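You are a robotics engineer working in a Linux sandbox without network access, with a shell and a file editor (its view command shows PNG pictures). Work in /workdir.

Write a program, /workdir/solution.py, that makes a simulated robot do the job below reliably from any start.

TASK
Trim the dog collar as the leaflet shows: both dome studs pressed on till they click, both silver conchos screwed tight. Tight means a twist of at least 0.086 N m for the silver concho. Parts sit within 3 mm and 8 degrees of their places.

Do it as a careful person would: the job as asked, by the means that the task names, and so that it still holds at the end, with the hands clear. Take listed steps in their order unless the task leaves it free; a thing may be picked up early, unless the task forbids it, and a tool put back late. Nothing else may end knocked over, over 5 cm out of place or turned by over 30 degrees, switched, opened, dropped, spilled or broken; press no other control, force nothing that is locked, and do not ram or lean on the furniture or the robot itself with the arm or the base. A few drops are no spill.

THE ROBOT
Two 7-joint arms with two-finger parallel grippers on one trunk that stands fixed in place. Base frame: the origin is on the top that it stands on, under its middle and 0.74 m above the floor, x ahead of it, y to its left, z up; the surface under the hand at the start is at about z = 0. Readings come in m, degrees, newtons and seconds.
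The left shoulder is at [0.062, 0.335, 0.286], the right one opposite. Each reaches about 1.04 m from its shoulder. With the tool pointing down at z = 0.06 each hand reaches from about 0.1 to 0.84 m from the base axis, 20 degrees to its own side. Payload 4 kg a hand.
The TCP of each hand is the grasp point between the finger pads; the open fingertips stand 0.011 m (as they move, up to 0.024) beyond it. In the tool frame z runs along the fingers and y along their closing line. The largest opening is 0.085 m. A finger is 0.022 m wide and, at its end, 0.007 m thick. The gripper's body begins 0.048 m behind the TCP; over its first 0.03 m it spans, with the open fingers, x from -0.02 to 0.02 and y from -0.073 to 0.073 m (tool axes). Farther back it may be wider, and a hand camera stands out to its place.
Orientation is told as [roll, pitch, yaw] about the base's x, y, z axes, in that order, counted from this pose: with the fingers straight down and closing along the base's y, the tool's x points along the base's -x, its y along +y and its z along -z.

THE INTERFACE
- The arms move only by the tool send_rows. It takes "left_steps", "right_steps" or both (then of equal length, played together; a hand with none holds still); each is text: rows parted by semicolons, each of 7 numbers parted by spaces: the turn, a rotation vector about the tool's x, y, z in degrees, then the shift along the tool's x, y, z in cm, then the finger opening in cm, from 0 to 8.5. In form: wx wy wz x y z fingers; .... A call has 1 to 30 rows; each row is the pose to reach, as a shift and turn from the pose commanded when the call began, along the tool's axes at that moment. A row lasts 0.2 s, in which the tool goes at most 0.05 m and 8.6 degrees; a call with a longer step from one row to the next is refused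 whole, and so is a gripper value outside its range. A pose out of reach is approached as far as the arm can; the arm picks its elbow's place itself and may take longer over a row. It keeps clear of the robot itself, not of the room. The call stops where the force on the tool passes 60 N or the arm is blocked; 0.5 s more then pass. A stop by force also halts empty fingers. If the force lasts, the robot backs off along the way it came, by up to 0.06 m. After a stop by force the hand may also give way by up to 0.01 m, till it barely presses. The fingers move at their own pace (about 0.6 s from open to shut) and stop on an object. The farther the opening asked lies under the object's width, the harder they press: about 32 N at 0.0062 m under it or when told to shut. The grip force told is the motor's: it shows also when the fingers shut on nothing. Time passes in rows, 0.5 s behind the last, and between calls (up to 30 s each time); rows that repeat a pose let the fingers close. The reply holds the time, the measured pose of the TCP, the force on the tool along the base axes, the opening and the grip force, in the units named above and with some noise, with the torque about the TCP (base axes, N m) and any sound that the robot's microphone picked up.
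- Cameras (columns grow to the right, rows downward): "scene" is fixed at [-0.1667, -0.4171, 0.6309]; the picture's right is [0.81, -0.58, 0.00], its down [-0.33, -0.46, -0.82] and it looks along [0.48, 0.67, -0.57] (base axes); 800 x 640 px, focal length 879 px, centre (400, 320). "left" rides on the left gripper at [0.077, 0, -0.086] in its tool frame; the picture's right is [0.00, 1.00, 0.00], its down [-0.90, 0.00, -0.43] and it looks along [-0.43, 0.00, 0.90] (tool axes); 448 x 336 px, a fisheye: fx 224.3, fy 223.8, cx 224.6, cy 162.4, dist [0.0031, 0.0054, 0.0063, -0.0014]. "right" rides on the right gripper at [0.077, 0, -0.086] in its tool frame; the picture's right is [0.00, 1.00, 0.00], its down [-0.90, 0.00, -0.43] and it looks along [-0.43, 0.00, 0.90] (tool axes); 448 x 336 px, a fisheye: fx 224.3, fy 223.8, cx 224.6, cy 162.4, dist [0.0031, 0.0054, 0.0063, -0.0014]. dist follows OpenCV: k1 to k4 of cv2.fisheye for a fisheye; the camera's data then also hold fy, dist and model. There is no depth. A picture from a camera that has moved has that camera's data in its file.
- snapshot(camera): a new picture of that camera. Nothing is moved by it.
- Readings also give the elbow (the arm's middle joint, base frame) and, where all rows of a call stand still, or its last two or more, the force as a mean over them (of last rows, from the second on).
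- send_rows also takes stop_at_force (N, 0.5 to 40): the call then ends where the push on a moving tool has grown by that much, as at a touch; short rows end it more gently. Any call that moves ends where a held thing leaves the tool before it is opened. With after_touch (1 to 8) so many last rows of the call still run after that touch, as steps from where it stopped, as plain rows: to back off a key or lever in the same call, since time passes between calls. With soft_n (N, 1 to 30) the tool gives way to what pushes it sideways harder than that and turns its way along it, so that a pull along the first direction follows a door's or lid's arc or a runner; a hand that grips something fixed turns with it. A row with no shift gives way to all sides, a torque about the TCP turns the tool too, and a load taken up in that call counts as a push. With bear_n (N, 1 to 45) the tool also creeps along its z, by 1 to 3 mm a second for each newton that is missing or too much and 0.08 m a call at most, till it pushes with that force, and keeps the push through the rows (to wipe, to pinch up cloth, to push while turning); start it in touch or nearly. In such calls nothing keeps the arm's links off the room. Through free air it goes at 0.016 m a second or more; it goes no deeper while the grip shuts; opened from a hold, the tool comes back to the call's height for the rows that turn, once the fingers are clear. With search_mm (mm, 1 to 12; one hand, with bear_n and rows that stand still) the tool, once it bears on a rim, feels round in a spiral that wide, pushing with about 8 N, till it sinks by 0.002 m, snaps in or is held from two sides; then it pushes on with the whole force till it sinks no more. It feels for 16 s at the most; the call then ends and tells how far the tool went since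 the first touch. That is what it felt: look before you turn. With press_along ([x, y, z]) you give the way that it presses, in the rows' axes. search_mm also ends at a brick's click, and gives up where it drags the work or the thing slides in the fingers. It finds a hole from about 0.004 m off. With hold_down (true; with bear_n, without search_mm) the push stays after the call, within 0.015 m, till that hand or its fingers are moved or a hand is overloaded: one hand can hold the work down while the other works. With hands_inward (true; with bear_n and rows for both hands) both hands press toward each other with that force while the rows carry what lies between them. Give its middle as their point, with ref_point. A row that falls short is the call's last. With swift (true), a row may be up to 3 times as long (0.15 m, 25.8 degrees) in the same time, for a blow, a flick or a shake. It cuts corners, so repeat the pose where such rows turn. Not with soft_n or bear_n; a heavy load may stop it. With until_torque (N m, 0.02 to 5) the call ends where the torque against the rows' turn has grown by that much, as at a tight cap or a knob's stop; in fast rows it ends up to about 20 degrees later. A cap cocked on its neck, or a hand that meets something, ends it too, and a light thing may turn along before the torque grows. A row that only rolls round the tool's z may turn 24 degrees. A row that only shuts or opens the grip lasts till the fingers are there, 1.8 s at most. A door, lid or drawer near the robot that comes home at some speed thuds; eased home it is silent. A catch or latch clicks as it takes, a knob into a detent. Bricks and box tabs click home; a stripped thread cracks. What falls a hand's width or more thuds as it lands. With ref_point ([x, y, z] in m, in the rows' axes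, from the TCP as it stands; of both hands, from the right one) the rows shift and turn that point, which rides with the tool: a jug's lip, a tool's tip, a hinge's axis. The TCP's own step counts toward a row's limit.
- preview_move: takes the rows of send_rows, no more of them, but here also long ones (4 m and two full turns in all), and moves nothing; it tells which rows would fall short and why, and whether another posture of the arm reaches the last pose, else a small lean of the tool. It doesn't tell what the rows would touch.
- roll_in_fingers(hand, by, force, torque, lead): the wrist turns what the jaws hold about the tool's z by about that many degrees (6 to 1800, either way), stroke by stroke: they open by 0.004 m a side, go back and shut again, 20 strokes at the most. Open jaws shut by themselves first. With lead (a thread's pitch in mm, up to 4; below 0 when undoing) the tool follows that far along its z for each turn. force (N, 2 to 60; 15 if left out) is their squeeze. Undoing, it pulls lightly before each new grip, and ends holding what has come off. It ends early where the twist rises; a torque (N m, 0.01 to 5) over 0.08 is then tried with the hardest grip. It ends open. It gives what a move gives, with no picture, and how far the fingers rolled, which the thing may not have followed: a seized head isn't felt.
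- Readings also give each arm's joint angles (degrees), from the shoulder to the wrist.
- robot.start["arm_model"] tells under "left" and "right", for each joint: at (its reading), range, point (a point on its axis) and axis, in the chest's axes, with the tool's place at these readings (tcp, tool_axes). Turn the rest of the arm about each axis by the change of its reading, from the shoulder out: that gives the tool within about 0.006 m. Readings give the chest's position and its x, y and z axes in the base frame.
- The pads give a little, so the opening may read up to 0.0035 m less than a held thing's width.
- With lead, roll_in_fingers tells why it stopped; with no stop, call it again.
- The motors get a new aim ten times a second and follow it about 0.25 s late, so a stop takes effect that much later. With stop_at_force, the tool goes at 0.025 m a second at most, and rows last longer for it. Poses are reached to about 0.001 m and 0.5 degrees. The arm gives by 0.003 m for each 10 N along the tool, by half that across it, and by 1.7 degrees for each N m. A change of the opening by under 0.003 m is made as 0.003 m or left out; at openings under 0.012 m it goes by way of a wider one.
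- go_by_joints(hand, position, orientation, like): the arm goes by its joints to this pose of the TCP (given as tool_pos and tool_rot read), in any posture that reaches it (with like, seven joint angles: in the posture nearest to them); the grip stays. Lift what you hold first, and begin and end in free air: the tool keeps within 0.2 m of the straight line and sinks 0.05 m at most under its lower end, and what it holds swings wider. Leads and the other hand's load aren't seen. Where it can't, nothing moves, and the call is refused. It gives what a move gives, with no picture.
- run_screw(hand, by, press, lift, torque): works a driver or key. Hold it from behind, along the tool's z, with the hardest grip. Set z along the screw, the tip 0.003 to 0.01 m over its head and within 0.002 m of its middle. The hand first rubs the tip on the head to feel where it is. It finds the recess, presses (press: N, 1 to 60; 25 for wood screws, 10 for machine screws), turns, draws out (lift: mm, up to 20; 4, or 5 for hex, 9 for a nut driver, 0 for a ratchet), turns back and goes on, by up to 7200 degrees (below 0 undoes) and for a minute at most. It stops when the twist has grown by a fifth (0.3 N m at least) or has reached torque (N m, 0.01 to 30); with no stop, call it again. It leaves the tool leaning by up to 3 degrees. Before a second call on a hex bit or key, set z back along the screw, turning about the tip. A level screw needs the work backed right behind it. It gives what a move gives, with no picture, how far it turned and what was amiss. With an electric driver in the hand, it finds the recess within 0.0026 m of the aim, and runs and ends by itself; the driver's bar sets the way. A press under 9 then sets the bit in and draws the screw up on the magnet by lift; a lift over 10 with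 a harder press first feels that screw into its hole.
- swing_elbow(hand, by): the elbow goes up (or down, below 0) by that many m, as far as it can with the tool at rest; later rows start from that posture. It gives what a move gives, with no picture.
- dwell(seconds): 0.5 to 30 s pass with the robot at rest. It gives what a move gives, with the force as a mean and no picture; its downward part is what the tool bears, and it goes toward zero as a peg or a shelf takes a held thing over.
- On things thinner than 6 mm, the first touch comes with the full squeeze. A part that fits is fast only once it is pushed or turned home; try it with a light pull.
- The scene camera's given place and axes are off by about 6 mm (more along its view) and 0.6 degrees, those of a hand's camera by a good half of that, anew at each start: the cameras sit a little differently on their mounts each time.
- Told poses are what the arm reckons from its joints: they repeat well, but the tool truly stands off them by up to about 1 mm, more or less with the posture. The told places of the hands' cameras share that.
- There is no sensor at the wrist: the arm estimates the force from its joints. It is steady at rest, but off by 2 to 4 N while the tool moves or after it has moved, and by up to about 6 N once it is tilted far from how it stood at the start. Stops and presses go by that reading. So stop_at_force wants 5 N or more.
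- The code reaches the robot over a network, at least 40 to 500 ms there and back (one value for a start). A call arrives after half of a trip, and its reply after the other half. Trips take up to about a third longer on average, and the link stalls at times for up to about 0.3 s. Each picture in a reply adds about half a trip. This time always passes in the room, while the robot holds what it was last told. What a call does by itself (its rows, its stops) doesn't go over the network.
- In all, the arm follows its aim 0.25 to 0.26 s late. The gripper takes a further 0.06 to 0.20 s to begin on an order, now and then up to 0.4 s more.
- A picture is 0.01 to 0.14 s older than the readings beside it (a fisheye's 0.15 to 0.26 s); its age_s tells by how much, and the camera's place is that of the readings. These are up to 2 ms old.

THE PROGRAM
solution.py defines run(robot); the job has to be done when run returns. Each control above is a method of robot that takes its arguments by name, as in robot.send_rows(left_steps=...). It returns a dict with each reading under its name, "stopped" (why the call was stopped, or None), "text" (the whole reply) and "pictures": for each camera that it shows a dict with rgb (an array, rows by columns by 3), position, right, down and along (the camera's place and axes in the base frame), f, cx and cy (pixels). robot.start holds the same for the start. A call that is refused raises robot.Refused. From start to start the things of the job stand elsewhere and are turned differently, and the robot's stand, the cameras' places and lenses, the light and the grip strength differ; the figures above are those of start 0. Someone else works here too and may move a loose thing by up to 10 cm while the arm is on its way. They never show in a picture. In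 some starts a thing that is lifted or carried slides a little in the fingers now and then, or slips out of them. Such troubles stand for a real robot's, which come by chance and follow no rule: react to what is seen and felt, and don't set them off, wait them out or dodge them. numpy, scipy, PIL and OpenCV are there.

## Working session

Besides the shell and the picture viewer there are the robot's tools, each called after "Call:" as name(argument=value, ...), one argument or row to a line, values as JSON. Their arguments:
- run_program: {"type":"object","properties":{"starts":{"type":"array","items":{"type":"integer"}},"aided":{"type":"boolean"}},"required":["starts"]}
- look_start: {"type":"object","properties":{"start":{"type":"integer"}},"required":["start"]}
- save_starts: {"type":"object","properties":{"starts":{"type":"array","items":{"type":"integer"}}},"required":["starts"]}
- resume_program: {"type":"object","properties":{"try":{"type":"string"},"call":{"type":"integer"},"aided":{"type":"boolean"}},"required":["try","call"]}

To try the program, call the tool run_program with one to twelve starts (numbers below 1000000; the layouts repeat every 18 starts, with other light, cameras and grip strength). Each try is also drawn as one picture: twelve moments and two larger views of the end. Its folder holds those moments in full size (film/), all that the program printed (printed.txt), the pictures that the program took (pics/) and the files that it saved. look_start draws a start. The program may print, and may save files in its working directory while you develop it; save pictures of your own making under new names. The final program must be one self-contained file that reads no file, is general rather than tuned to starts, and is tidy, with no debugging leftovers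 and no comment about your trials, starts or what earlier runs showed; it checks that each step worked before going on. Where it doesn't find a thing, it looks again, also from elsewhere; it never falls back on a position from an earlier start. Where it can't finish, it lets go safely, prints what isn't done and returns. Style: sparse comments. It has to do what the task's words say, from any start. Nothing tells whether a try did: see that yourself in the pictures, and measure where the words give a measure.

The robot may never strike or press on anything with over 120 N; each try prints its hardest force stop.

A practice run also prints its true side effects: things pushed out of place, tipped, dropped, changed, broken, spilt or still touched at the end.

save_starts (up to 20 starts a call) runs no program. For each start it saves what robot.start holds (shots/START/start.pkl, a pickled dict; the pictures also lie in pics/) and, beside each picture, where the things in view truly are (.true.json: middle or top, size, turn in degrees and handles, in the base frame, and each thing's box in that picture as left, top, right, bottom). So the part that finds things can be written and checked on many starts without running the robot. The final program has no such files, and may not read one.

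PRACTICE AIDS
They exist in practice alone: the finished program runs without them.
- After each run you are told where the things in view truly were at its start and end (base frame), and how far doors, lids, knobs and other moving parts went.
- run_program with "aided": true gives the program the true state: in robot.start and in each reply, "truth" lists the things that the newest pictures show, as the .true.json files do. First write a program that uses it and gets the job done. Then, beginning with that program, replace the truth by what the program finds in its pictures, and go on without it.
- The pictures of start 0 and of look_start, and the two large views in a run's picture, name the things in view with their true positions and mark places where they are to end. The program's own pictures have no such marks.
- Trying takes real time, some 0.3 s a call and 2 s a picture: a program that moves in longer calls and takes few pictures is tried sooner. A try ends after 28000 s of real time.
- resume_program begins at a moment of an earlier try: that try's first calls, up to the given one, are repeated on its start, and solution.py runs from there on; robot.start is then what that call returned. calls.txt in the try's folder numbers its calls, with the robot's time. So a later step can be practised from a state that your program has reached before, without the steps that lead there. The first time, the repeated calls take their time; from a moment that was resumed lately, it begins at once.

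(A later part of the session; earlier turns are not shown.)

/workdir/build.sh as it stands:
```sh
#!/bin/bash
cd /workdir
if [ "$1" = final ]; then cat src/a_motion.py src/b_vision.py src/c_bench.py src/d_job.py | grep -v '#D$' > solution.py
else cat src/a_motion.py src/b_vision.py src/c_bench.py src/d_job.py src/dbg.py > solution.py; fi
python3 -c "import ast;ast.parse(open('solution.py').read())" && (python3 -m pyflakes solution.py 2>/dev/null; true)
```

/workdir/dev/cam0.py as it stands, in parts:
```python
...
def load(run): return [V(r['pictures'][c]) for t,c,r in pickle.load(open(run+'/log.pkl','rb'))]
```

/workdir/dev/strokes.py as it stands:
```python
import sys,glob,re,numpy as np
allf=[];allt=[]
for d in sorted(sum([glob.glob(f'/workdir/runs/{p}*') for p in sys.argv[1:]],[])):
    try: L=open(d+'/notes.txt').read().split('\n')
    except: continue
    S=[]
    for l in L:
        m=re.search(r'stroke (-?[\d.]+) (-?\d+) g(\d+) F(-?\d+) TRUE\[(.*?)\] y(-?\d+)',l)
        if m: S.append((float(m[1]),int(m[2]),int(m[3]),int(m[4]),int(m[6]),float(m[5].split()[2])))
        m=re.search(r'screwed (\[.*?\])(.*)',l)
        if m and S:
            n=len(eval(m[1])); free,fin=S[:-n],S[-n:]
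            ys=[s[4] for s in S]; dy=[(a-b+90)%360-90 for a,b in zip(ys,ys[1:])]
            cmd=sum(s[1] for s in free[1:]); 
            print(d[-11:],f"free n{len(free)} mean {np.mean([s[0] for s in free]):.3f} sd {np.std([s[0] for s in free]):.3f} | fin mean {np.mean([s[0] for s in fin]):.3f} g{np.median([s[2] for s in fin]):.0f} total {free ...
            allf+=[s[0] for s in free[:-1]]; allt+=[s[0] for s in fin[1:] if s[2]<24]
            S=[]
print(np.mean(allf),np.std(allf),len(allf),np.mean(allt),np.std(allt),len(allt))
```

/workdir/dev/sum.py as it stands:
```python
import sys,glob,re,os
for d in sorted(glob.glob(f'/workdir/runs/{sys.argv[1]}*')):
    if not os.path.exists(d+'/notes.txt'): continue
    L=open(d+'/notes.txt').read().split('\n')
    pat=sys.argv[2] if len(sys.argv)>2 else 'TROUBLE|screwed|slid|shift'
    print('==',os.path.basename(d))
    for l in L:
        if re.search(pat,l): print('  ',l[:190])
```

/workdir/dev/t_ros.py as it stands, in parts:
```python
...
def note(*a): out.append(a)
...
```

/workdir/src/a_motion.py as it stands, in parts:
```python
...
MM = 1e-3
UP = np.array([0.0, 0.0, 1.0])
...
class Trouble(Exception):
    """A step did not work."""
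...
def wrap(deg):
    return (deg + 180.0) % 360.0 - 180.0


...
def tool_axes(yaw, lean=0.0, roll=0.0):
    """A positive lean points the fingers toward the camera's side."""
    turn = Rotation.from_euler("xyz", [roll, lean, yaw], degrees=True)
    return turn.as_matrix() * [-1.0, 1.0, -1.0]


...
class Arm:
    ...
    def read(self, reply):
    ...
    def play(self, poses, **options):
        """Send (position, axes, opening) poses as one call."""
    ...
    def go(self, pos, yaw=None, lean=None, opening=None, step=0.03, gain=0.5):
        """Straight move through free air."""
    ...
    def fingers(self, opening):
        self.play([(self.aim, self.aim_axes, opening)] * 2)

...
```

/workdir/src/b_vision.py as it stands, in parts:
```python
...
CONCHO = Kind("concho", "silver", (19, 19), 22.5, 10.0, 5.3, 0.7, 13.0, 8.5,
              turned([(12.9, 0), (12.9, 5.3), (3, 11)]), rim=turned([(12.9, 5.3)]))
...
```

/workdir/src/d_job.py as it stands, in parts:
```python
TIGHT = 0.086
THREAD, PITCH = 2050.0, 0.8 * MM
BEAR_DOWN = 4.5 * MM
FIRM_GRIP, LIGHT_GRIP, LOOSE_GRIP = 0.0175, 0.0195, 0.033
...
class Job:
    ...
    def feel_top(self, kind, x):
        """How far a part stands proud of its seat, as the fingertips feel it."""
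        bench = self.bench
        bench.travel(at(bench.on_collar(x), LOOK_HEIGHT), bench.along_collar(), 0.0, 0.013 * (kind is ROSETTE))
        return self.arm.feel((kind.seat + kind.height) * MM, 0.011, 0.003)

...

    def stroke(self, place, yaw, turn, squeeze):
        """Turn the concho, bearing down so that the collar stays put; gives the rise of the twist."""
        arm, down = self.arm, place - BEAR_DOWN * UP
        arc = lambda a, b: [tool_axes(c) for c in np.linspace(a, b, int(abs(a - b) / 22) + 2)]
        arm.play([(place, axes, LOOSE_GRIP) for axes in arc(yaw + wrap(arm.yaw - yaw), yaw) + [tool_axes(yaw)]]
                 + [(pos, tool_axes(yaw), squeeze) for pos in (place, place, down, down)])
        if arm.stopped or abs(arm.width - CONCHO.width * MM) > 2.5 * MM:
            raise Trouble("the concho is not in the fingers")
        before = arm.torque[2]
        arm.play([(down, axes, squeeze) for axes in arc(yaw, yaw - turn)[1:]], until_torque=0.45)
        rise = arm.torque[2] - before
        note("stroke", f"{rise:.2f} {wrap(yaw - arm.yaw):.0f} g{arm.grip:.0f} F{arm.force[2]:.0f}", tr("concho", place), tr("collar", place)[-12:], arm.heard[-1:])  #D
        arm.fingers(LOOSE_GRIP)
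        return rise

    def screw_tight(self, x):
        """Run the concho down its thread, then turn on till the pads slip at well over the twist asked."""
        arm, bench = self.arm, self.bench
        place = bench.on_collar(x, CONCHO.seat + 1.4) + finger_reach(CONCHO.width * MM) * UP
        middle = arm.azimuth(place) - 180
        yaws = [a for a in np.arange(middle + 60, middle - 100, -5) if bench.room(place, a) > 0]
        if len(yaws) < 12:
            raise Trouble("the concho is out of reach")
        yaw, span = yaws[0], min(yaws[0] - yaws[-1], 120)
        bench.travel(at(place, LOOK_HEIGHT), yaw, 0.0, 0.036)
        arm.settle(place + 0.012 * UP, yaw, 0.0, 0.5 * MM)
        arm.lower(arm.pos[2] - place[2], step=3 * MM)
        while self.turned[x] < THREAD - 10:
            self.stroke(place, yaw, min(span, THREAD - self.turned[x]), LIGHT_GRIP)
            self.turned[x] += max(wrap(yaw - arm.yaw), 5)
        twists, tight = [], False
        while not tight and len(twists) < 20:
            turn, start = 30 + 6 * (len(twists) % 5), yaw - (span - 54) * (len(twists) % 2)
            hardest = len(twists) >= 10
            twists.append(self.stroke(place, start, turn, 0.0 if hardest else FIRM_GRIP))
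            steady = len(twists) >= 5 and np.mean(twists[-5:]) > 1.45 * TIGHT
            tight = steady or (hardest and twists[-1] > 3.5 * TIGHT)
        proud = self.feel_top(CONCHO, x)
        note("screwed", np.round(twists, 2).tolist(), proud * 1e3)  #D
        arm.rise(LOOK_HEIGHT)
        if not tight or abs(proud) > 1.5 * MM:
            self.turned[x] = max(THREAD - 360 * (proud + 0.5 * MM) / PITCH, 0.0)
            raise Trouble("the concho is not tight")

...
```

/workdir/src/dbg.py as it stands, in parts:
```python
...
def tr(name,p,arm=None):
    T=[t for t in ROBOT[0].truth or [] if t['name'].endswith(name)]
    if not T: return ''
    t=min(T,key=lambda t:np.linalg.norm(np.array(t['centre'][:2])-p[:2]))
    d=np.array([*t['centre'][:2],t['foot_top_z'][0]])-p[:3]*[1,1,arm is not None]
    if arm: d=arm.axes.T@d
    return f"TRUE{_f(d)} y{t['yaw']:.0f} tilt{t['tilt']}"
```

```bash
cd /workdir && python3 - <<'E'
import pickle,glob,numpy as np,re
for d in sorted(glob.glob('runs/04[0-5]_start*')):
    try: C=pickle.load(open(d+'/calls.pkl','rb'))
    except: continue
    S=[]; prev=''
    for i,(n,name,tag,kw,rep) in enumerate(C):
        if kw.get('until_torque') and i+1<len(C):
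            sq=float(kw['right_steps'].split(';')[-1].split()[-1])
            c='L' if sq>1.9 else 'F' if sq>1 else 'H'
            if c=='L' and prev!='L': S.append([])
            prev=c
            a,o=rep['right_torque'][2],C[i+1][4]['right_torque'][2]
            S[-1].append((c,a-o,bool(rep['stopped']),rep['right_grip_force'],rep['right_force'][2]-C[i+1][4]['right_force'][2]))
    for s in S:
        L=[x[1] for x in s if x[0]=='L']; F=[x for x in s if x[0]!='L']
        print(d[-12:],'Lmax %.2f last %5.2f'%(max(L[:-1]),L[-1]),'g%.0f F%.1f'%(F[0][3],np.mean([x[4] for x in F])),' '.join(('%s%d%s'%('h' if x[0]=='H' else '',round(x[1]*100),'!' if x[2] else '')) for x in F))
E
```

```text
040_start300 Lmax 0.04 last  0.05 g18 F7.1 13 20 7 16 22
040_start300 Lmax 0.05 last  0.15 g19 F7.0 15 9 14 8 5 14 14 6 16
040_start302 Lmax 0.08 last  0.13 g21 F6.9 22 14 18 10 11 -1 7 24 16 15 h24
040_start302 Lmax 0.03 last  0.07 g19 F5.4 15 21 4 16 20
040_start303 Lmax 0.03 last  0.13 g20 F4.2 17 17 17 5 15
040_start303 Lmax 0.11 last  0.11 g21 F5.2 14 12 13 4 10
040_start304 Lmax 0.07 last  0.13 g20 F4.9 9 5 12 4 7
040_start304 Lmax 0.06 last  0.06 g20 F1.7 10 5 19 14 12
040_start305 Lmax 0.03 last  0.08 g21 F6.5 21 17 20 10 22
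040_start305 Lmax 0.03 last  0.02 g20 F5.1 17 17 14 16 23
040_start306 Lmax 0.04 last  0.10 g18 F4.4 17 11 11 7 11
040_start306 Lmax 0.05 last  0.04 g16 F6.0 10 21 9 10 2
040_start308 Lmax 0.02 last  0.10 g17 F3.4 15 10 13 7 8 11 5 19
040_start308 Lmax 0.05 last  0.12 g17 F5.4 18 16 20 14 15
040_start309 Lmax 0.08 last  0.05 g20 F6.8 18 19 13 13 17
040_start309 Lmax 0.03 last  0.06 g20 F5.6 19 21 24 16 22
040_start310 Lmax 0.09 last  0.14 g18 F0.7 9 10 13 16 21
040_start310 Lmax 0.04 last  0.00 g20 F5.7 16 16 18 11 15
040_start311 Lmax 0.05 last  0.06 g19 F5.9 14 9 11 12 10 22 15
040_start311 Lmax 0.04 last  0.08 g19 F6.5 20 15 21 14 13
041_start301 Lmax 0.05 last  0.09 g22 F4.6 15 11 -4 6 13 -5 4 13 7 10
041_start301 Lmax 0.05 last  0.12 g22 F6.1 18 10 16 10 8 1 0 19 18
041_start307 Lmax 0.10 last  0.16 g24 F2.2 22 -4! 32 16 1!
041_start307 Lmax 0.05 last -0.07 g25 F5.4 23 20 28 -11! 24
045_start312 Lmax 0.05 last  0.01 g22 F4.3 13 21 8 1! 14
045_start312 Lmax 0.02 last  0.00 g22 F6.4 15 22 5 24 18 22 22 14 13 21
045_start313 Lmax 0.04 last  0.12 g18 F4.7 -1 -1 4 12 3 18 15 11 18 2 h12 h34 h27 h3!
045_start313 Lmax 0.05 last  0.09 g20 F6.4 17 7 13 7 9 1 0 11 15
045_start314 Lmax 0.12 last  0.12 g18 F5.5 16 11 14 7 -1
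045_start314 Lmax 0.15 last  0.01 g16 F6.3 13 18 -1 16 8
045_start315 Lmax 0.09 last  0.02 g20 F11.2 14 16 7 13 19
045_start315 Lmax 0.11 last  0.16 g20 F6.0 13 8 11 1 5 13 19 12
045_start316 Lmax 0.06 last  0.14 g20 F6.7 22 19 21 15 17
045_start316 Lmax 0.07 last -0.01 g17 F5.3 7 23 5 10 9 18
045_start317 Lmax 0.12 last  0.14 g19 F6.7 22 9 18 6 7
045_start317 Lmax 0.08 last  0.04 g21 F6.4 16 8 14 12 10 4 0 18
045_start318 Lmax 0.03 last  0.00 g21 F7.3 14 15 1 22 14
045_start318 Lmax 0.05 last  0.02 g19 F5.4 17 18 12 18 23
045_start319 Lmax 0.06 last  0.12 g17 F4.4 15 18 3 7 4 0 7 21 1
045_start319 Lmax 0.09 last  0.15 g18 F6.6 18 14 10 -6 7 -1 4 22 20 13 h24
045_start320 Lmax 0.09 last  0.09 g21 F7.6 18 14 13 6 9 2 6 18
045_start320 Lmax 0.02 last  0.03 g20 F4.0 15 8 13 5 12 16 8 15 16 -5! h1! h-1! h29
045_start321 Lmax 0.09 last  0.12 g27 F4.1 18 5 13 5 -7!
045_start321 Lmax 0.05 last  0.13 g27 F4.0 9 3 15 10 -15 18 21 16 15 6 h4! h2! h31 h24 h16 h-2! h-10! h33 h-1! h27 16 14 12 8 18 20 18 18 19 13 h10!
045_start322 Lmax 0.08 last  0.13 g19 F5.3 11 7 10 4 9
045_start322 Lmax 0.06 last  0.14 g20 F1.8 8 13 19 8 11 23 12 19 20
045_start323 Lmax 0.06 last  0.05 g22 F6.1 17 22 22 15 12 14 14 1 -15 21 h-5! h23 h22
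045_start323 Lmax 0.10 last  0.13 g22 F4.9 3 0 -8 5 9 5 -1 6 1 11 h18 h11
```

```bash
cd /workdir && cp -r src src_bak3 && python3 - <<'E'
p='src/d_job.py'; s=open(p).read()
a=s.index('    def stroke(self'); b=s.index('    def screw_tight')
s=s[:a]+'''    def stroke(self, place, yaw, turn, squeeze):
        """Turn the concho, bearing down so that the collar stays put; gives the twist that it withstood."""
        arm, down = self.arm, place - BEAR_DOWN * UP
        arc = lambda a, b: [tool_axes(c) for c in np.linspace(a, b, int(abs(a - b) / 22) + 2)]
        arm.play([(place, axes, LOOSE_GRIP) for axes in arc(yaw + wrap(arm.yaw - yaw), yaw) + [tool_axes(yaw)]]
                 + [(pos, tool_axes(yaw), squeeze) for pos in (place, place, down, down)])
        if arm.stopped or abs(arm.width - CONCHO.width * MM) > 2.5 * MM:
            raise Trouble("the concho is not in the fingers")
        arm.play([(down, axes, squeeze) for axes in arc(yaw, yaw - turn)[1:]], until_torque=STALL)
        stalled, loaded = "torque" in (arm.stopped or ""), arm.torque[2]
        grip, push = arm.grip, arm.force[2]  #D
        # The torque reading shifts with every move, so the twist is read as the fingers let go.
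        arm.fingers(LOOSE_GRIP)
        note("stroke", f"{loaded - arm.torque[2]:.2f} {wrap(yaw - arm.yaw):.0f} g{grip:.0f} F{push:.0f}", tr("concho", place), tr("collar", place)[-12:], stalled)  #D
        return STALL / 2 if stalled else loaded - arm.torque[2]

'''+s[b:]
old=s[s.index('        twists, tight = [], False'):s.index('        proud = self.feel_top(CONCHO, x)')]
s=s.replace(old,'''        twists, tight = [], False
        while not tight and len(twists) < 14:
            turn = 24 if max(twists, default=1.0) > TIGHT else 54
            start = yaw - (span - turn) / 2 * (len(twists) % 3)
            twists.append(self.stroke(place, start, turn, FIRM_GRIP if len(twists) < 8 else 0.0))
            tight = len(twists) >= 4 and np.mean(sorted(twists)[-2:]) > 1.6 * TIGHT
''')
s=s.replace('TIGHT = 0.086\n','TIGHT, STALL = 0.086, 0.4\n')
s=s.replace('"""Run the concho down its thread, then turn on till the pads slip at well over the twist asked."""','"""Run the concho down its thread, then turn on till it withstands well over the twist asked."""')
open(p,'w').write(s)
E
./build.sh
```

```text
(no output)
```

Call:
run_program(
  starts=[321,312,313,323,308,317],
  aided=true,
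)

```text
start 321: the program ran to its end; ended at 841 s after 404 calls; force stops 0; side effects: none; picture: runs/046_start321/film.png
truly, at the start (base frame, m): dog collar middle [0.264, 0.201, 0.006], turned 92.0 degrees; brass plate middle [0.371, 0.099, 0.018], turned -97.0 degrees; leather rosette middle [0.394, 0.293, 0.019], turned -97.0 degrees; leather rosette middle [0.355, -0.033, 0.019], turned -97.0 degrees; silver concho middle [0.386, 0.228, 0.022], turned 83.0 degrees; dome stud middle [0.38, 0.176, 0.022], turned 83.0 degrees; silver concho middle [0.348, -0.094, 0.022], turned 83.0 degrees; dome stud middle [0.362, 0.023, 0.022], turned 83.0 degrees; peg board middle [0.371, 0.102, 0.01], turned -97.0 degrees; collar leaflet middle [0.587, 0.189, 0.133], turned -95.0 degrees; leather ring middle [0.33, -0.24, 0.006], turned -90.0 degrees; leather ring middle [0.26, -0.24, 0.006], turned -90.0 degrees; maul head middle [0.42, -0.295, 0.031], turned -90.0 degrees; leather ring middle [0.33, -0.31, 0.006], turned -90.0 degrees; leather ring middle [0.26, -0.31, 0.006], turned -90.0 degrees
truly, at the end (base frame, m): dog collar middle [0.263, 0.203, 0.006], turned 91.0 degrees; brass plate middle [0.262, 0.206, 0.006], turned 91.0 degrees; leather rosette middle [0.261, 0.282, 0.006], turned -89.0 degrees; leather rosette middle [0.265, 0.131, 0.006], turned -89.0 degrees; silver concho middle [0.261, 0.283, 0.014], turned -172.0 degrees; dome stud middle [0.262, 0.234, 0.013], turned 91.0 degrees; silver concho middle [0.265, 0.131, 0.014], turned -173.0 degrees; dome stud middle [0.263, 0.18, 0.013], turned 90.0 degrees; peg board middle [0.371, 0.102, 0.01], turned -97.0 degrees; collar leaflet middle [0.587, 0.189, 0.133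], turned -95.0 degrees; leather ring middle [0.26, -0.24, 0.006], turned -90.0 degrees; leather ring middle [0.33, -0.24, 0.006], turned -90.0 degrees
The collar is trimmed.

start 312: the program ran to its end; ended at 788 s after 401 calls; force stops 0; side effects: none; picture: runs/046_start312/film.png
truly, at the start (base frame, m): dog collar middle [0.258, 0.116, 0.006], turned 100.0 degrees; brass plate middle [0.405, 0.077, 0.018], turned -90.0 degrees; leather rosette middle [0.405, 0.272, 0.019], turned -90.0 degrees; leather rosette middle [0.405, -0.056, 0.019], turned -90.0 degrees; silver concho middle [0.405, 0.207, 0.022], turned 90.0 degrees; dome stud middle [0.405, 0.154, 0.022], turned 90.0 degrees; silver concho middle [0.405, -0.118, 0.022], turned 90.0 degrees; dome stud middle [0.405, 0.0, 0.022], turned 90.0 degrees; collar leaflet middle [0.589, 0.017, 0.133], turned -98.0 degrees; peg board middle [0.405, 0.079, 0.01], turned -90.0 degrees; maul head middle [0.42, -0.295, 0.031], turned -90.0 degrees; leather ring middle [0.33, -0.24, 0.006], turned -90.0 degrees; leather ring middle [0.26, -0.24, 0.006], turned -90.0 degrees; leather ring middle [0.33, -0.31, 0.006], turned -90.0 degrees; leather ring middle [0.26, -0.31, 0.006], turned -90.0 degrees; maul leaflet middle [0.619, -0.45, 0.133], turned -90.0 degrees
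truly, at the end (base frame, m): dog collar middle [0.256, 0.119, 0.006], turned 100.0 degrees; brass plate middle [0.255, 0.122, 0.006], turned 100.0 degrees; leather rosette middle [0.242, 0.197, 0.006], turned -76.0 degrees; leather rosette middle [0.268, 0.047, 0.006], turned -80.0 degrees; silver concho middle [0.242, 0.197, 0.014], turned -173.0 degrees; dome stud middle [0.25, 0.149, 0.013], turned 100.0 degrees; silver concho middle [0.268, 0.047, 0.014], turned -167.0 degrees; dome stud middle [0.26, 0.096, 0.013], turned 99.0 degrees; peg board middle [0.405, 0.079, 0.01], turned -90.0 degrees; collar leaflet middle [0.589, 0.017, 0.133], turned -98.0 degrees; leather ring middle [0.26, -0.24, 0.006], turned -90.0 degrees; leather ring middle [0.33, -0.24, 0.006], turned -90.0 degrees; maul head middle [0.42, -0.295, 0.031], turned -90.0 degrees; leather ring middle [0.33, -0.31, 0.006], turned -90.0 degrees
The collar is trimmed.

start 313: the program ran to its end; ended at 1180 s after 572 calls; force stops 0; side effects: none; picture: runs/046_start313/film.png
truly, at the start (base frame, m): dog collar middle [0.238, 0.106, 0.006], turned 98.0 degrees; brass plate middle [0.347, 0.17, 0.018], turned -93.0 degrees; leather rosette middle [0.357, 0.365, 0.019], turned -93.0 degrees; leather rosette middle [0.341, 0.037, 0.019], turned -93.0 degrees; silver concho middle [0.354, 0.3, 0.022], turned 87.0 degrees; dome stud middle [0.351, 0.247, 0.022], turned 87.0 degrees; silver concho middle [0.338, -0.025, 0.022], turned 87.0 degrees; dome stud middle [0.343, 0.093, 0.022], turned 87.0 degrees; peg board middle [0.347, 0.172, 0.01], turned -93.0 degrees; collar leaflet middle [0.594, -0.013, 0.133], turned -89.0 degrees; leather ring middle [0.33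, -0.24, 0.006], turned -90.0 degrees; leather ring middle [0.26, -0.24, 0.006], turned -90.0 degrees; maul head middle [0.42, -0.295, 0.031], turned -90.0 degrees; leather ring middle [0.33, -0.31, 0.006], turned -90.0 degrees
truly, at the end (base frame, m): dog collar middle [0.239, 0.111, 0.006], turned 95.0 degrees; brass plate middle [0.238, 0.115, 0.006], turned 95.0 degrees; leather rosette middle [0.231, 0.191, 0.006], turned -84.0 degrees; leather rosette middle [0.246, 0.039, 0.006], turned -86.0 degrees; silver concho middle [0.231, 0.191, 0.014], turned -70.0 degrees; dome stud middle [0.236, 0.142, 0.013], turned 95.0 degrees; silver concho middle [0.245, 0.039, 0.014], turned -178.0 degrees; dome stud middle [0.241, 0.088, 0.013], turned 95.0 degrees; peg board middle [0.348, 0.176, 0.01], turned -93.0 degrees; leather ring middle [0.26, -0.24, 0.006], turned -90.0 degrees; leather ring middle [0.33, -0.24, 0.006], turned -90.0 degrees; collar leaflet middle [0.594, -0.013, 0.133], turned -89.0 degrees; leather ring middle [0.26, -0.31, 0.006], turned -90.0 degrees; leather ring middle [0.33, -0.31, 0.006], turned -90.0 degrees; maul head middle [0.42, -0.295, 0.031], turned -90.0 degrees
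Looking again: the right arm fell short (stopped in row 5 (right hand): the held thing left the tool; the commanded pose is now the measured one)
Looking again: the right arm fell short (stopped in row 5 (right hand): the held thing left the tool; the commanded pose is now the measured one)
The collar is trimmed.

start 323: the program ran to its end; ended at 936 s after 412 calls; force stops 0; side effects: none; picture: runs/046_start323/film.png
truly, at the start (base frame, m): dog collar middle [0.247, 0.101, 0.006], turned -106.0 degrees; brass plate middle [0.383, 0.031, 0.018], turned -92.0 degrees; leather rosette middle [0.39, 0.226, 0.019], turned -92.0 degrees; leather rosette middle [0.378, -0.102, 0.019], turned -92.0 degrees; silver concho middle [0.387, 0.161, 0.022], turned 88.0 degrees; dome stud middle [0.386, 0.108, 0.022], turned 88.0 degrees; silver concho middle [0.376, -0.164, 0.022], turned 88.0 degrees; dome stud middle [0.38, -0.046, 0.022], turned 88.0 degrees; collar leaflet middle [0.578, 0.029, 0.133], turned -86.0 degrees; peg board middle [0.383, 0.034, 0.01], turned -92.0 degrees; maul head middle [0.42, -0.295, 0.031], turned -90.0 degrees; leather ring middle [0.33, -0.24, 0.006], turned -90.0 degrees; leather ring middle [0.26, -0.24, 0.006], turned -90.0 degrees; leather ring middle [0.33, -0.31, 0.006], turned -90.0 degrees; leather ring middle [0.26, -0.31, 0.006], turned -90.0 degrees
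truly, at the end (base frame, m): dog collar middle [0.254, 0.101, 0.006], turned -107.0 degrees; brass plate middle [0.254, 0.098, 0.006], turned -107.0 degrees; leather rosette middle [0.276, 0.17, 0.006], turned -112.0 degrees; leather rosette middle [0.231, 0.025, 0.006], turned -108.0 degrees; silver concho middle [0.276, 0.17, 0.014], turned 171.0 degrees; dome stud middle [0.261, 0.123, 0.013], turned 73.0 degrees; silver concho middle [0.231, 0.025, 0.014], turned 162.0 degrees; dome stud middle [0.245, 0.072, 0.013], turned 72.0 degrees; peg board middle [0.384, 0.034, 0.01], turned -92.0 degrees; collar leaflet middle [0.578, 0.029, 0.133], turned -86.0 degrees
The collar is trimmed.

start 308: the program ran to its end; ended at 732 s after 402 calls; force stops 0; side effects: none; picture: runs/046_start308/film.png
truly, at the start (base frame, m): dog collar middle [0.191, 0.2, 0.006], turned 92.0 degrees; brass plate middle [0.305, 0.078, 0.018], turned -90.0 degrees; leather rosette middle [0.305, 0.273, 0.019], turned -90.0 degrees; leather rosette middle [0.305, -0.055, 0.019], turned -90.0 degrees; silver concho middle [0.305, 0.208, 0.022], turned 90.0 degrees; dome stud middle [0.305, 0.155, 0.022], turned 90.0 degrees; silver concho middle [0.305, -0.117, 0.022], turned 90.0 degrees; dome stud middle [0.305, 0.001, 0.022], turned 90.0 degrees; collar leaflet middle [0.462, 0.093, 0.133], turned -92.0 degrees; peg board middle [0.305, 0.08, 0.01], turned -90.0 degrees; leather ring middle [0.23, -0.24, 0.006], turned -90.0 degrees; maul head middle [0.32, -0.295, 0.031], turned -90.0 degrees
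truly, at the end (base frame, m): dog collar middle [0.187, 0.204, 0.006], turned 90.0 degrees; brass plate middle [0.187, 0.208, 0.006], turned 90.0 degrees; leather rosette middle [0.187, 0.284, 0.006], turned -90.0 degrees; leather rosette middle [0.186, 0.132, 0.006], turned -88.0 degrees; silver concho middle [0.187, 0.284, 0.014], turned -170.0 degrees; dome stud middle [0.187, 0.235, 0.013], turned 90.0 degrees; silver concho middle [0.186, 0.132, 0.014], turned -177.0 degrees; dome stud middle [0.187, 0.181, 0.013], turned 92.0 degrees; peg board middle [0.304, 0.08, 0.01], turned -90.0 degrees; collar leaflet middle [0.462, 0.093, 0.133], turned -92.0 degrees; leather ring middle [0.16, -0.24, 0.006], turned -90.0 degrees; leather ring middle [0.23, -0.24, 0.006], turned -90.0 degrees
The collar is trimmed.

start 317: the program ran to its end; ended at 789 s after 402 calls; force stops 0; side effects: none; picture: runs/046_start317/film.png
truly, at the start (base frame, m): dog collar middle [0.289, 0.07, 0.006], turned 79.0 degrees; brass plate middle [0.408, 0.054, 0.018], turned -90.0 degrees; leather rosette middle [0.407, 0.249, 0.019], turned -90.0 degrees; leather rosette middle [0.408, -0.079, 0.019], turned -90.0 degrees; silver concho middle [0.408, 0.184, 0.022], turned 90.0 degrees; dome stud middle [0.408, 0.131, 0.022], turned 90.0 degrees; silver concho middle [0.408, -0.141, 0.022], turned 90.0 degrees; dome stud middle [0.408, -0.023, 0.022], turned 90.0 degrees; collar leaflet middle [0.585, 0.145, 0.133], turned -82.0 degrees; peg board middle [0.408, 0.056, 0.01], turned -90.0 degrees; maul head middle [0.42, -0.295, 0.031], turned -90.0 degrees; leather ring middle [0.33, -0.24, 0.006], turned -90.0 degrees; leather ring middle [0.26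, -0.24, 0.006], turned -90.0 degrees; leather ring middle [0.33, -0.31, 0.006], turned -90.0 degrees; leather ring middle [0.26, -0.31, 0.006], turned -90.0 degrees
truly, at the end (base frame, m): dog collar middle [0.298, 0.071, 0.006], turned 72.0 degrees; brass plate middle [0.299, 0.074, 0.006], turned 72.0 degrees; leather rosette middle [0.322, 0.146, 0.006], turned -92.0 degrees; leather rosette middle [0.275, 0.001, 0.006], turned -110.0 degrees; silver concho middle [0.322, 0.146, 0.014], turned 165.0 degrees; dome stud middle [0.307, 0.1, 0.013], turned 71.0 degrees; silver concho middle [0.276, 0.002, 0.014], turned 161.0 degrees; dome stud middle [0.291, 0.048, 0.013], turned 72.0 degrees; peg board middle [0.408, 0.056, 0.01], turned -90.0 degrees; leather ring middle [0.26, -0.24, 0.006], turned -90.0 degrees; leather ring middle [0.33, -0.24, 0.006], turned -90.0 degrees; collar leaflet middle [0.585, 0.145, 0.133], turned -82.0 degrees; leather ring middle [0.26, -0.31, 0.006], turned -90.0 degrees; maul head middle [0.42, -0.295, 0.031], turned -90.0 degrees; leather ring middle [0.33, -0.31, 0.006], turned -90.0 degrees
The collar is trimmed.
```

```bash
cd /workdir && python3 dev/sum.py 046 'screwed|TROUBLE' | cut -c1-200; python3 dev/strokes.py 046 | cut -c1-220; for s in 313 317; do grep 'stroke\|screwed' runs/046_start$s/notes.txt | awk 'NR>=16' | grep -v ' 120 g' | cut -c1-140; done
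```

```text
== 046_start308
   #297 v39 t504 screwed [0.16, 0.06, 0.15, 0.17] -0.26
   #398 v44 t723 screwed [0.11, 0.1, 0.18, 0.02] -0.53
== 046_start312
   #294 v39 t548 screwed [0.04, 0.21, 0.14, 0.2] -0.58
   #397 v44 t778 screwed [0.17, 0.22, 0.07, 0.15] -0.58
== 046_start313
   #210 v37 t370 TROUBLE the right arm fell short (stopped in row 5 (right hand): the held thing left the tool; the commanded pose is now the measured one)
   #293 v61 t536 TROUBLE the right arm fell short (stopped in row 5 (right hand): the held thing left the tool; the commanded pose is now the measured one)
   #458 v87 t911 screwed [0.18, 0.15, 0.01, 0.1] -0.46
   #568 v96 t1170 screwed [0.03, 0.15, 0.14, 0.2] -0.64
== 046_start317
   #298 v39 t552 screwed [0.2, 0.07, 0.2, 0.03] -0.75
   #398 v44 t779 screwed [0.28, 0.12, 0.11, 0.04] -0.53
== 046_start321
   #298 v39 t589 screwed [0.23, 0.01, 0.33, 0.09] -0.83
   #400 v44 t830 screwed [0.19, 0.04, 0.08, 0.23] -0.93
== 046_start323
   #307 v39 t667 screwed [0.11, 0.16, 0.02, 0.12] -0.67
   #408 v44 t925 screwed [0.17, 0.1, 0.15, -0.02] -0.65
46_start308 free n18 mean 0.003 sd 0.021 | fin mean 0.135 g18 total 2062 slipfree 5 creep [11, 0, 3, 1]  -0.26
46_start308 free n18 mean 0.018 sd 0.013 | fin mean 0.103 g18 total 2068 slipfree 18 creep [21, 9, 3, 1]  -0.53
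46_start312 free n18 mean 0.013 sd 0.026 | fin mean 0.120 g24 total 2072 slipfree 16 creep [15, 21, 0, 1]  -0.58
46_start312 free n18 mean 0.009 sd 0.029 | fin mean 0.152 g24 total 2074 slipfree 0 creep [12, 9, 0, 2]  -0.58
46_start313 free n18 mean 0.008 sd 0.026 | fin mean 0.110 g19 total 2074 slipfree 2 creep [10, 9, 2, 4]  -0.46
46_start313 free n18 mean 0.044 sd 0.029 | fin mean 0.083 g20 total 2085 slipfree 2 creep [12, 22, 2, 0]  -0.64
46_start317 free n17 mean 0.001 sd 0.022 | fin mean 0.080 g19 total 2067 slipfree 0 creep [18, 3, 5, 1]  -0.75
46_start317 free n18 mean 0.044 sd 0.042 | fin mean 0.138 g18 total 2073 slipfree 0 creep [12, 7, 1, 2]  -0.53
46_start321 free n18 mean 0.023 sd 0.041 | fin mean 0.165 g26 total 2061 slipfree 1 creep [9, 2, 0, 0]  -0.83
46_start321 free n18 mean 0.024 sd 0.035 | fin mean 0.135 g26 total 2062 slipfree -2 creep [9, 0, 0, 0]  -0.93
46_start323 free n18 mean 0.036 sd 0.048 | fin mean 0.103 g23 total 2077 slipfree 2 creep [12, 10, 2, 3]  -0.67
46_start323 free n18 mean -0.004 sd 0.069 | fin mean 0.100 g22 total 2070 slipfree 2 creep [6, 9, 3, 3]  -0.65
0.016108374384236457 0.03838010669563349 203 0.0926923076923077 0.061865716385614784 26
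#442 v87 t876 stroke 0.07 11 g19 F10 TRUE[0.14 0.22 9] y-43 tilt0 1] y98 tilt0 False
#445 v87 t882 stroke 0.18 24 g18 F5 TRUE[0.14 0.22 8] y-53 tilt0 1] y98 tilt0 False
#448 v87 t888 stroke 0.15 24 g20 F8 TRUE[1.14 0.22 8] y-62 tilt0 1] y98 tilt0 False
#451 v87 t894 stroke 0.01 24 g19 F6 TRUE[1.14 0.22 8] y-64 tilt0 1] y98 tilt0 False
#454 v87 t902 stroke 0.10 24 g19 F5 TRUE[1.14 0.22 8] y-68 tilt0 1] y98 tilt0 False
#458 v87 t911 screwed [0.18, 0.15, 0.01, 0.1] -0.46
#552 v96 t1135 stroke 0.06 11 g19 F10 TRUE[-0.19 0.11 9] y-142 tilt0 1] y95 tilt0 False
#555 v96 t1141 stroke 0.03 24 g18 F5 TRUE[-0.19 0.11 8] y-154 tilt0 1] y95 tilt0 False
#558 v96 t1148 stroke 0.15 54 g20 F6 TRUE[-0.19 0.11 8] y-176 tilt0 1] y95 tilt0 False
#561 v96 t1154 stroke 0.14 24 g20 F6 TRUE[-0.19 -0.89 8] y-178 tilt0 1] y95 tilt0 False
#564 v96 t1161 stroke 0.01 24 g19 F1 TRUE[-0.19 -0.89 8] y-178 tilt0 1] y95 tilt0 True
#568 v96 t1170 screwed [0.03, 0.15, 0.14, 0.2] -0.64
#285 v39 t525 stroke 0.02 24 g21 F1 TRUE[0.54 0.42 8] y-179 tilt0 1] y79 tilt0 True
#288 v39 t531 stroke 0.07 24 g18 F6 TRUE[0.54 0.42 8] y178 tilt0 1] y79 tilt0 False
#291 v39 t537 stroke 0.20 23 g19 F5 TRUE[1.54 0.42 8] y173 tilt0 1] y79 tilt0 False
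#294 v39 t544 stroke 0.03 24 g19 F7 TRUE[0.54 0.42 8] y172 tilt0 1] y79 tilt0 False
#298 v39 t552 screwed [0.2, 0.07, 0.2, 0.03] -0.75
#382 v44 t745 stroke 0.08 11 g20 F9 TRUE[-0.33 0.98 8] y-177 tilt0 1] y73 tilt0 False
#385 v44 t750 stroke 0.28 24 g18 F6 TRUE[1.67 0.98 8] y171 tilt0 1] y72 tilt0 False
#388 v44 t756 stroke 0.12 23 g22 F8 TRUE[0.67 -0.02 8] y164 tilt0 1] y72 tilt0 False
#391 v44 t763 stroke 0.11 24 g19 F7 TRUE[0.67 0.98 8] y163 tilt0 1] y72 tilt0 False
#394 v44 t770 stroke 0.04 24 g18 F8 TRUE[-0.33 0.98 8] y161 tilt0 1] y72 tilt0 False
#398 v44 t779 screwed [0.28, 0.12, 0.11, 0.04] -0.53
```

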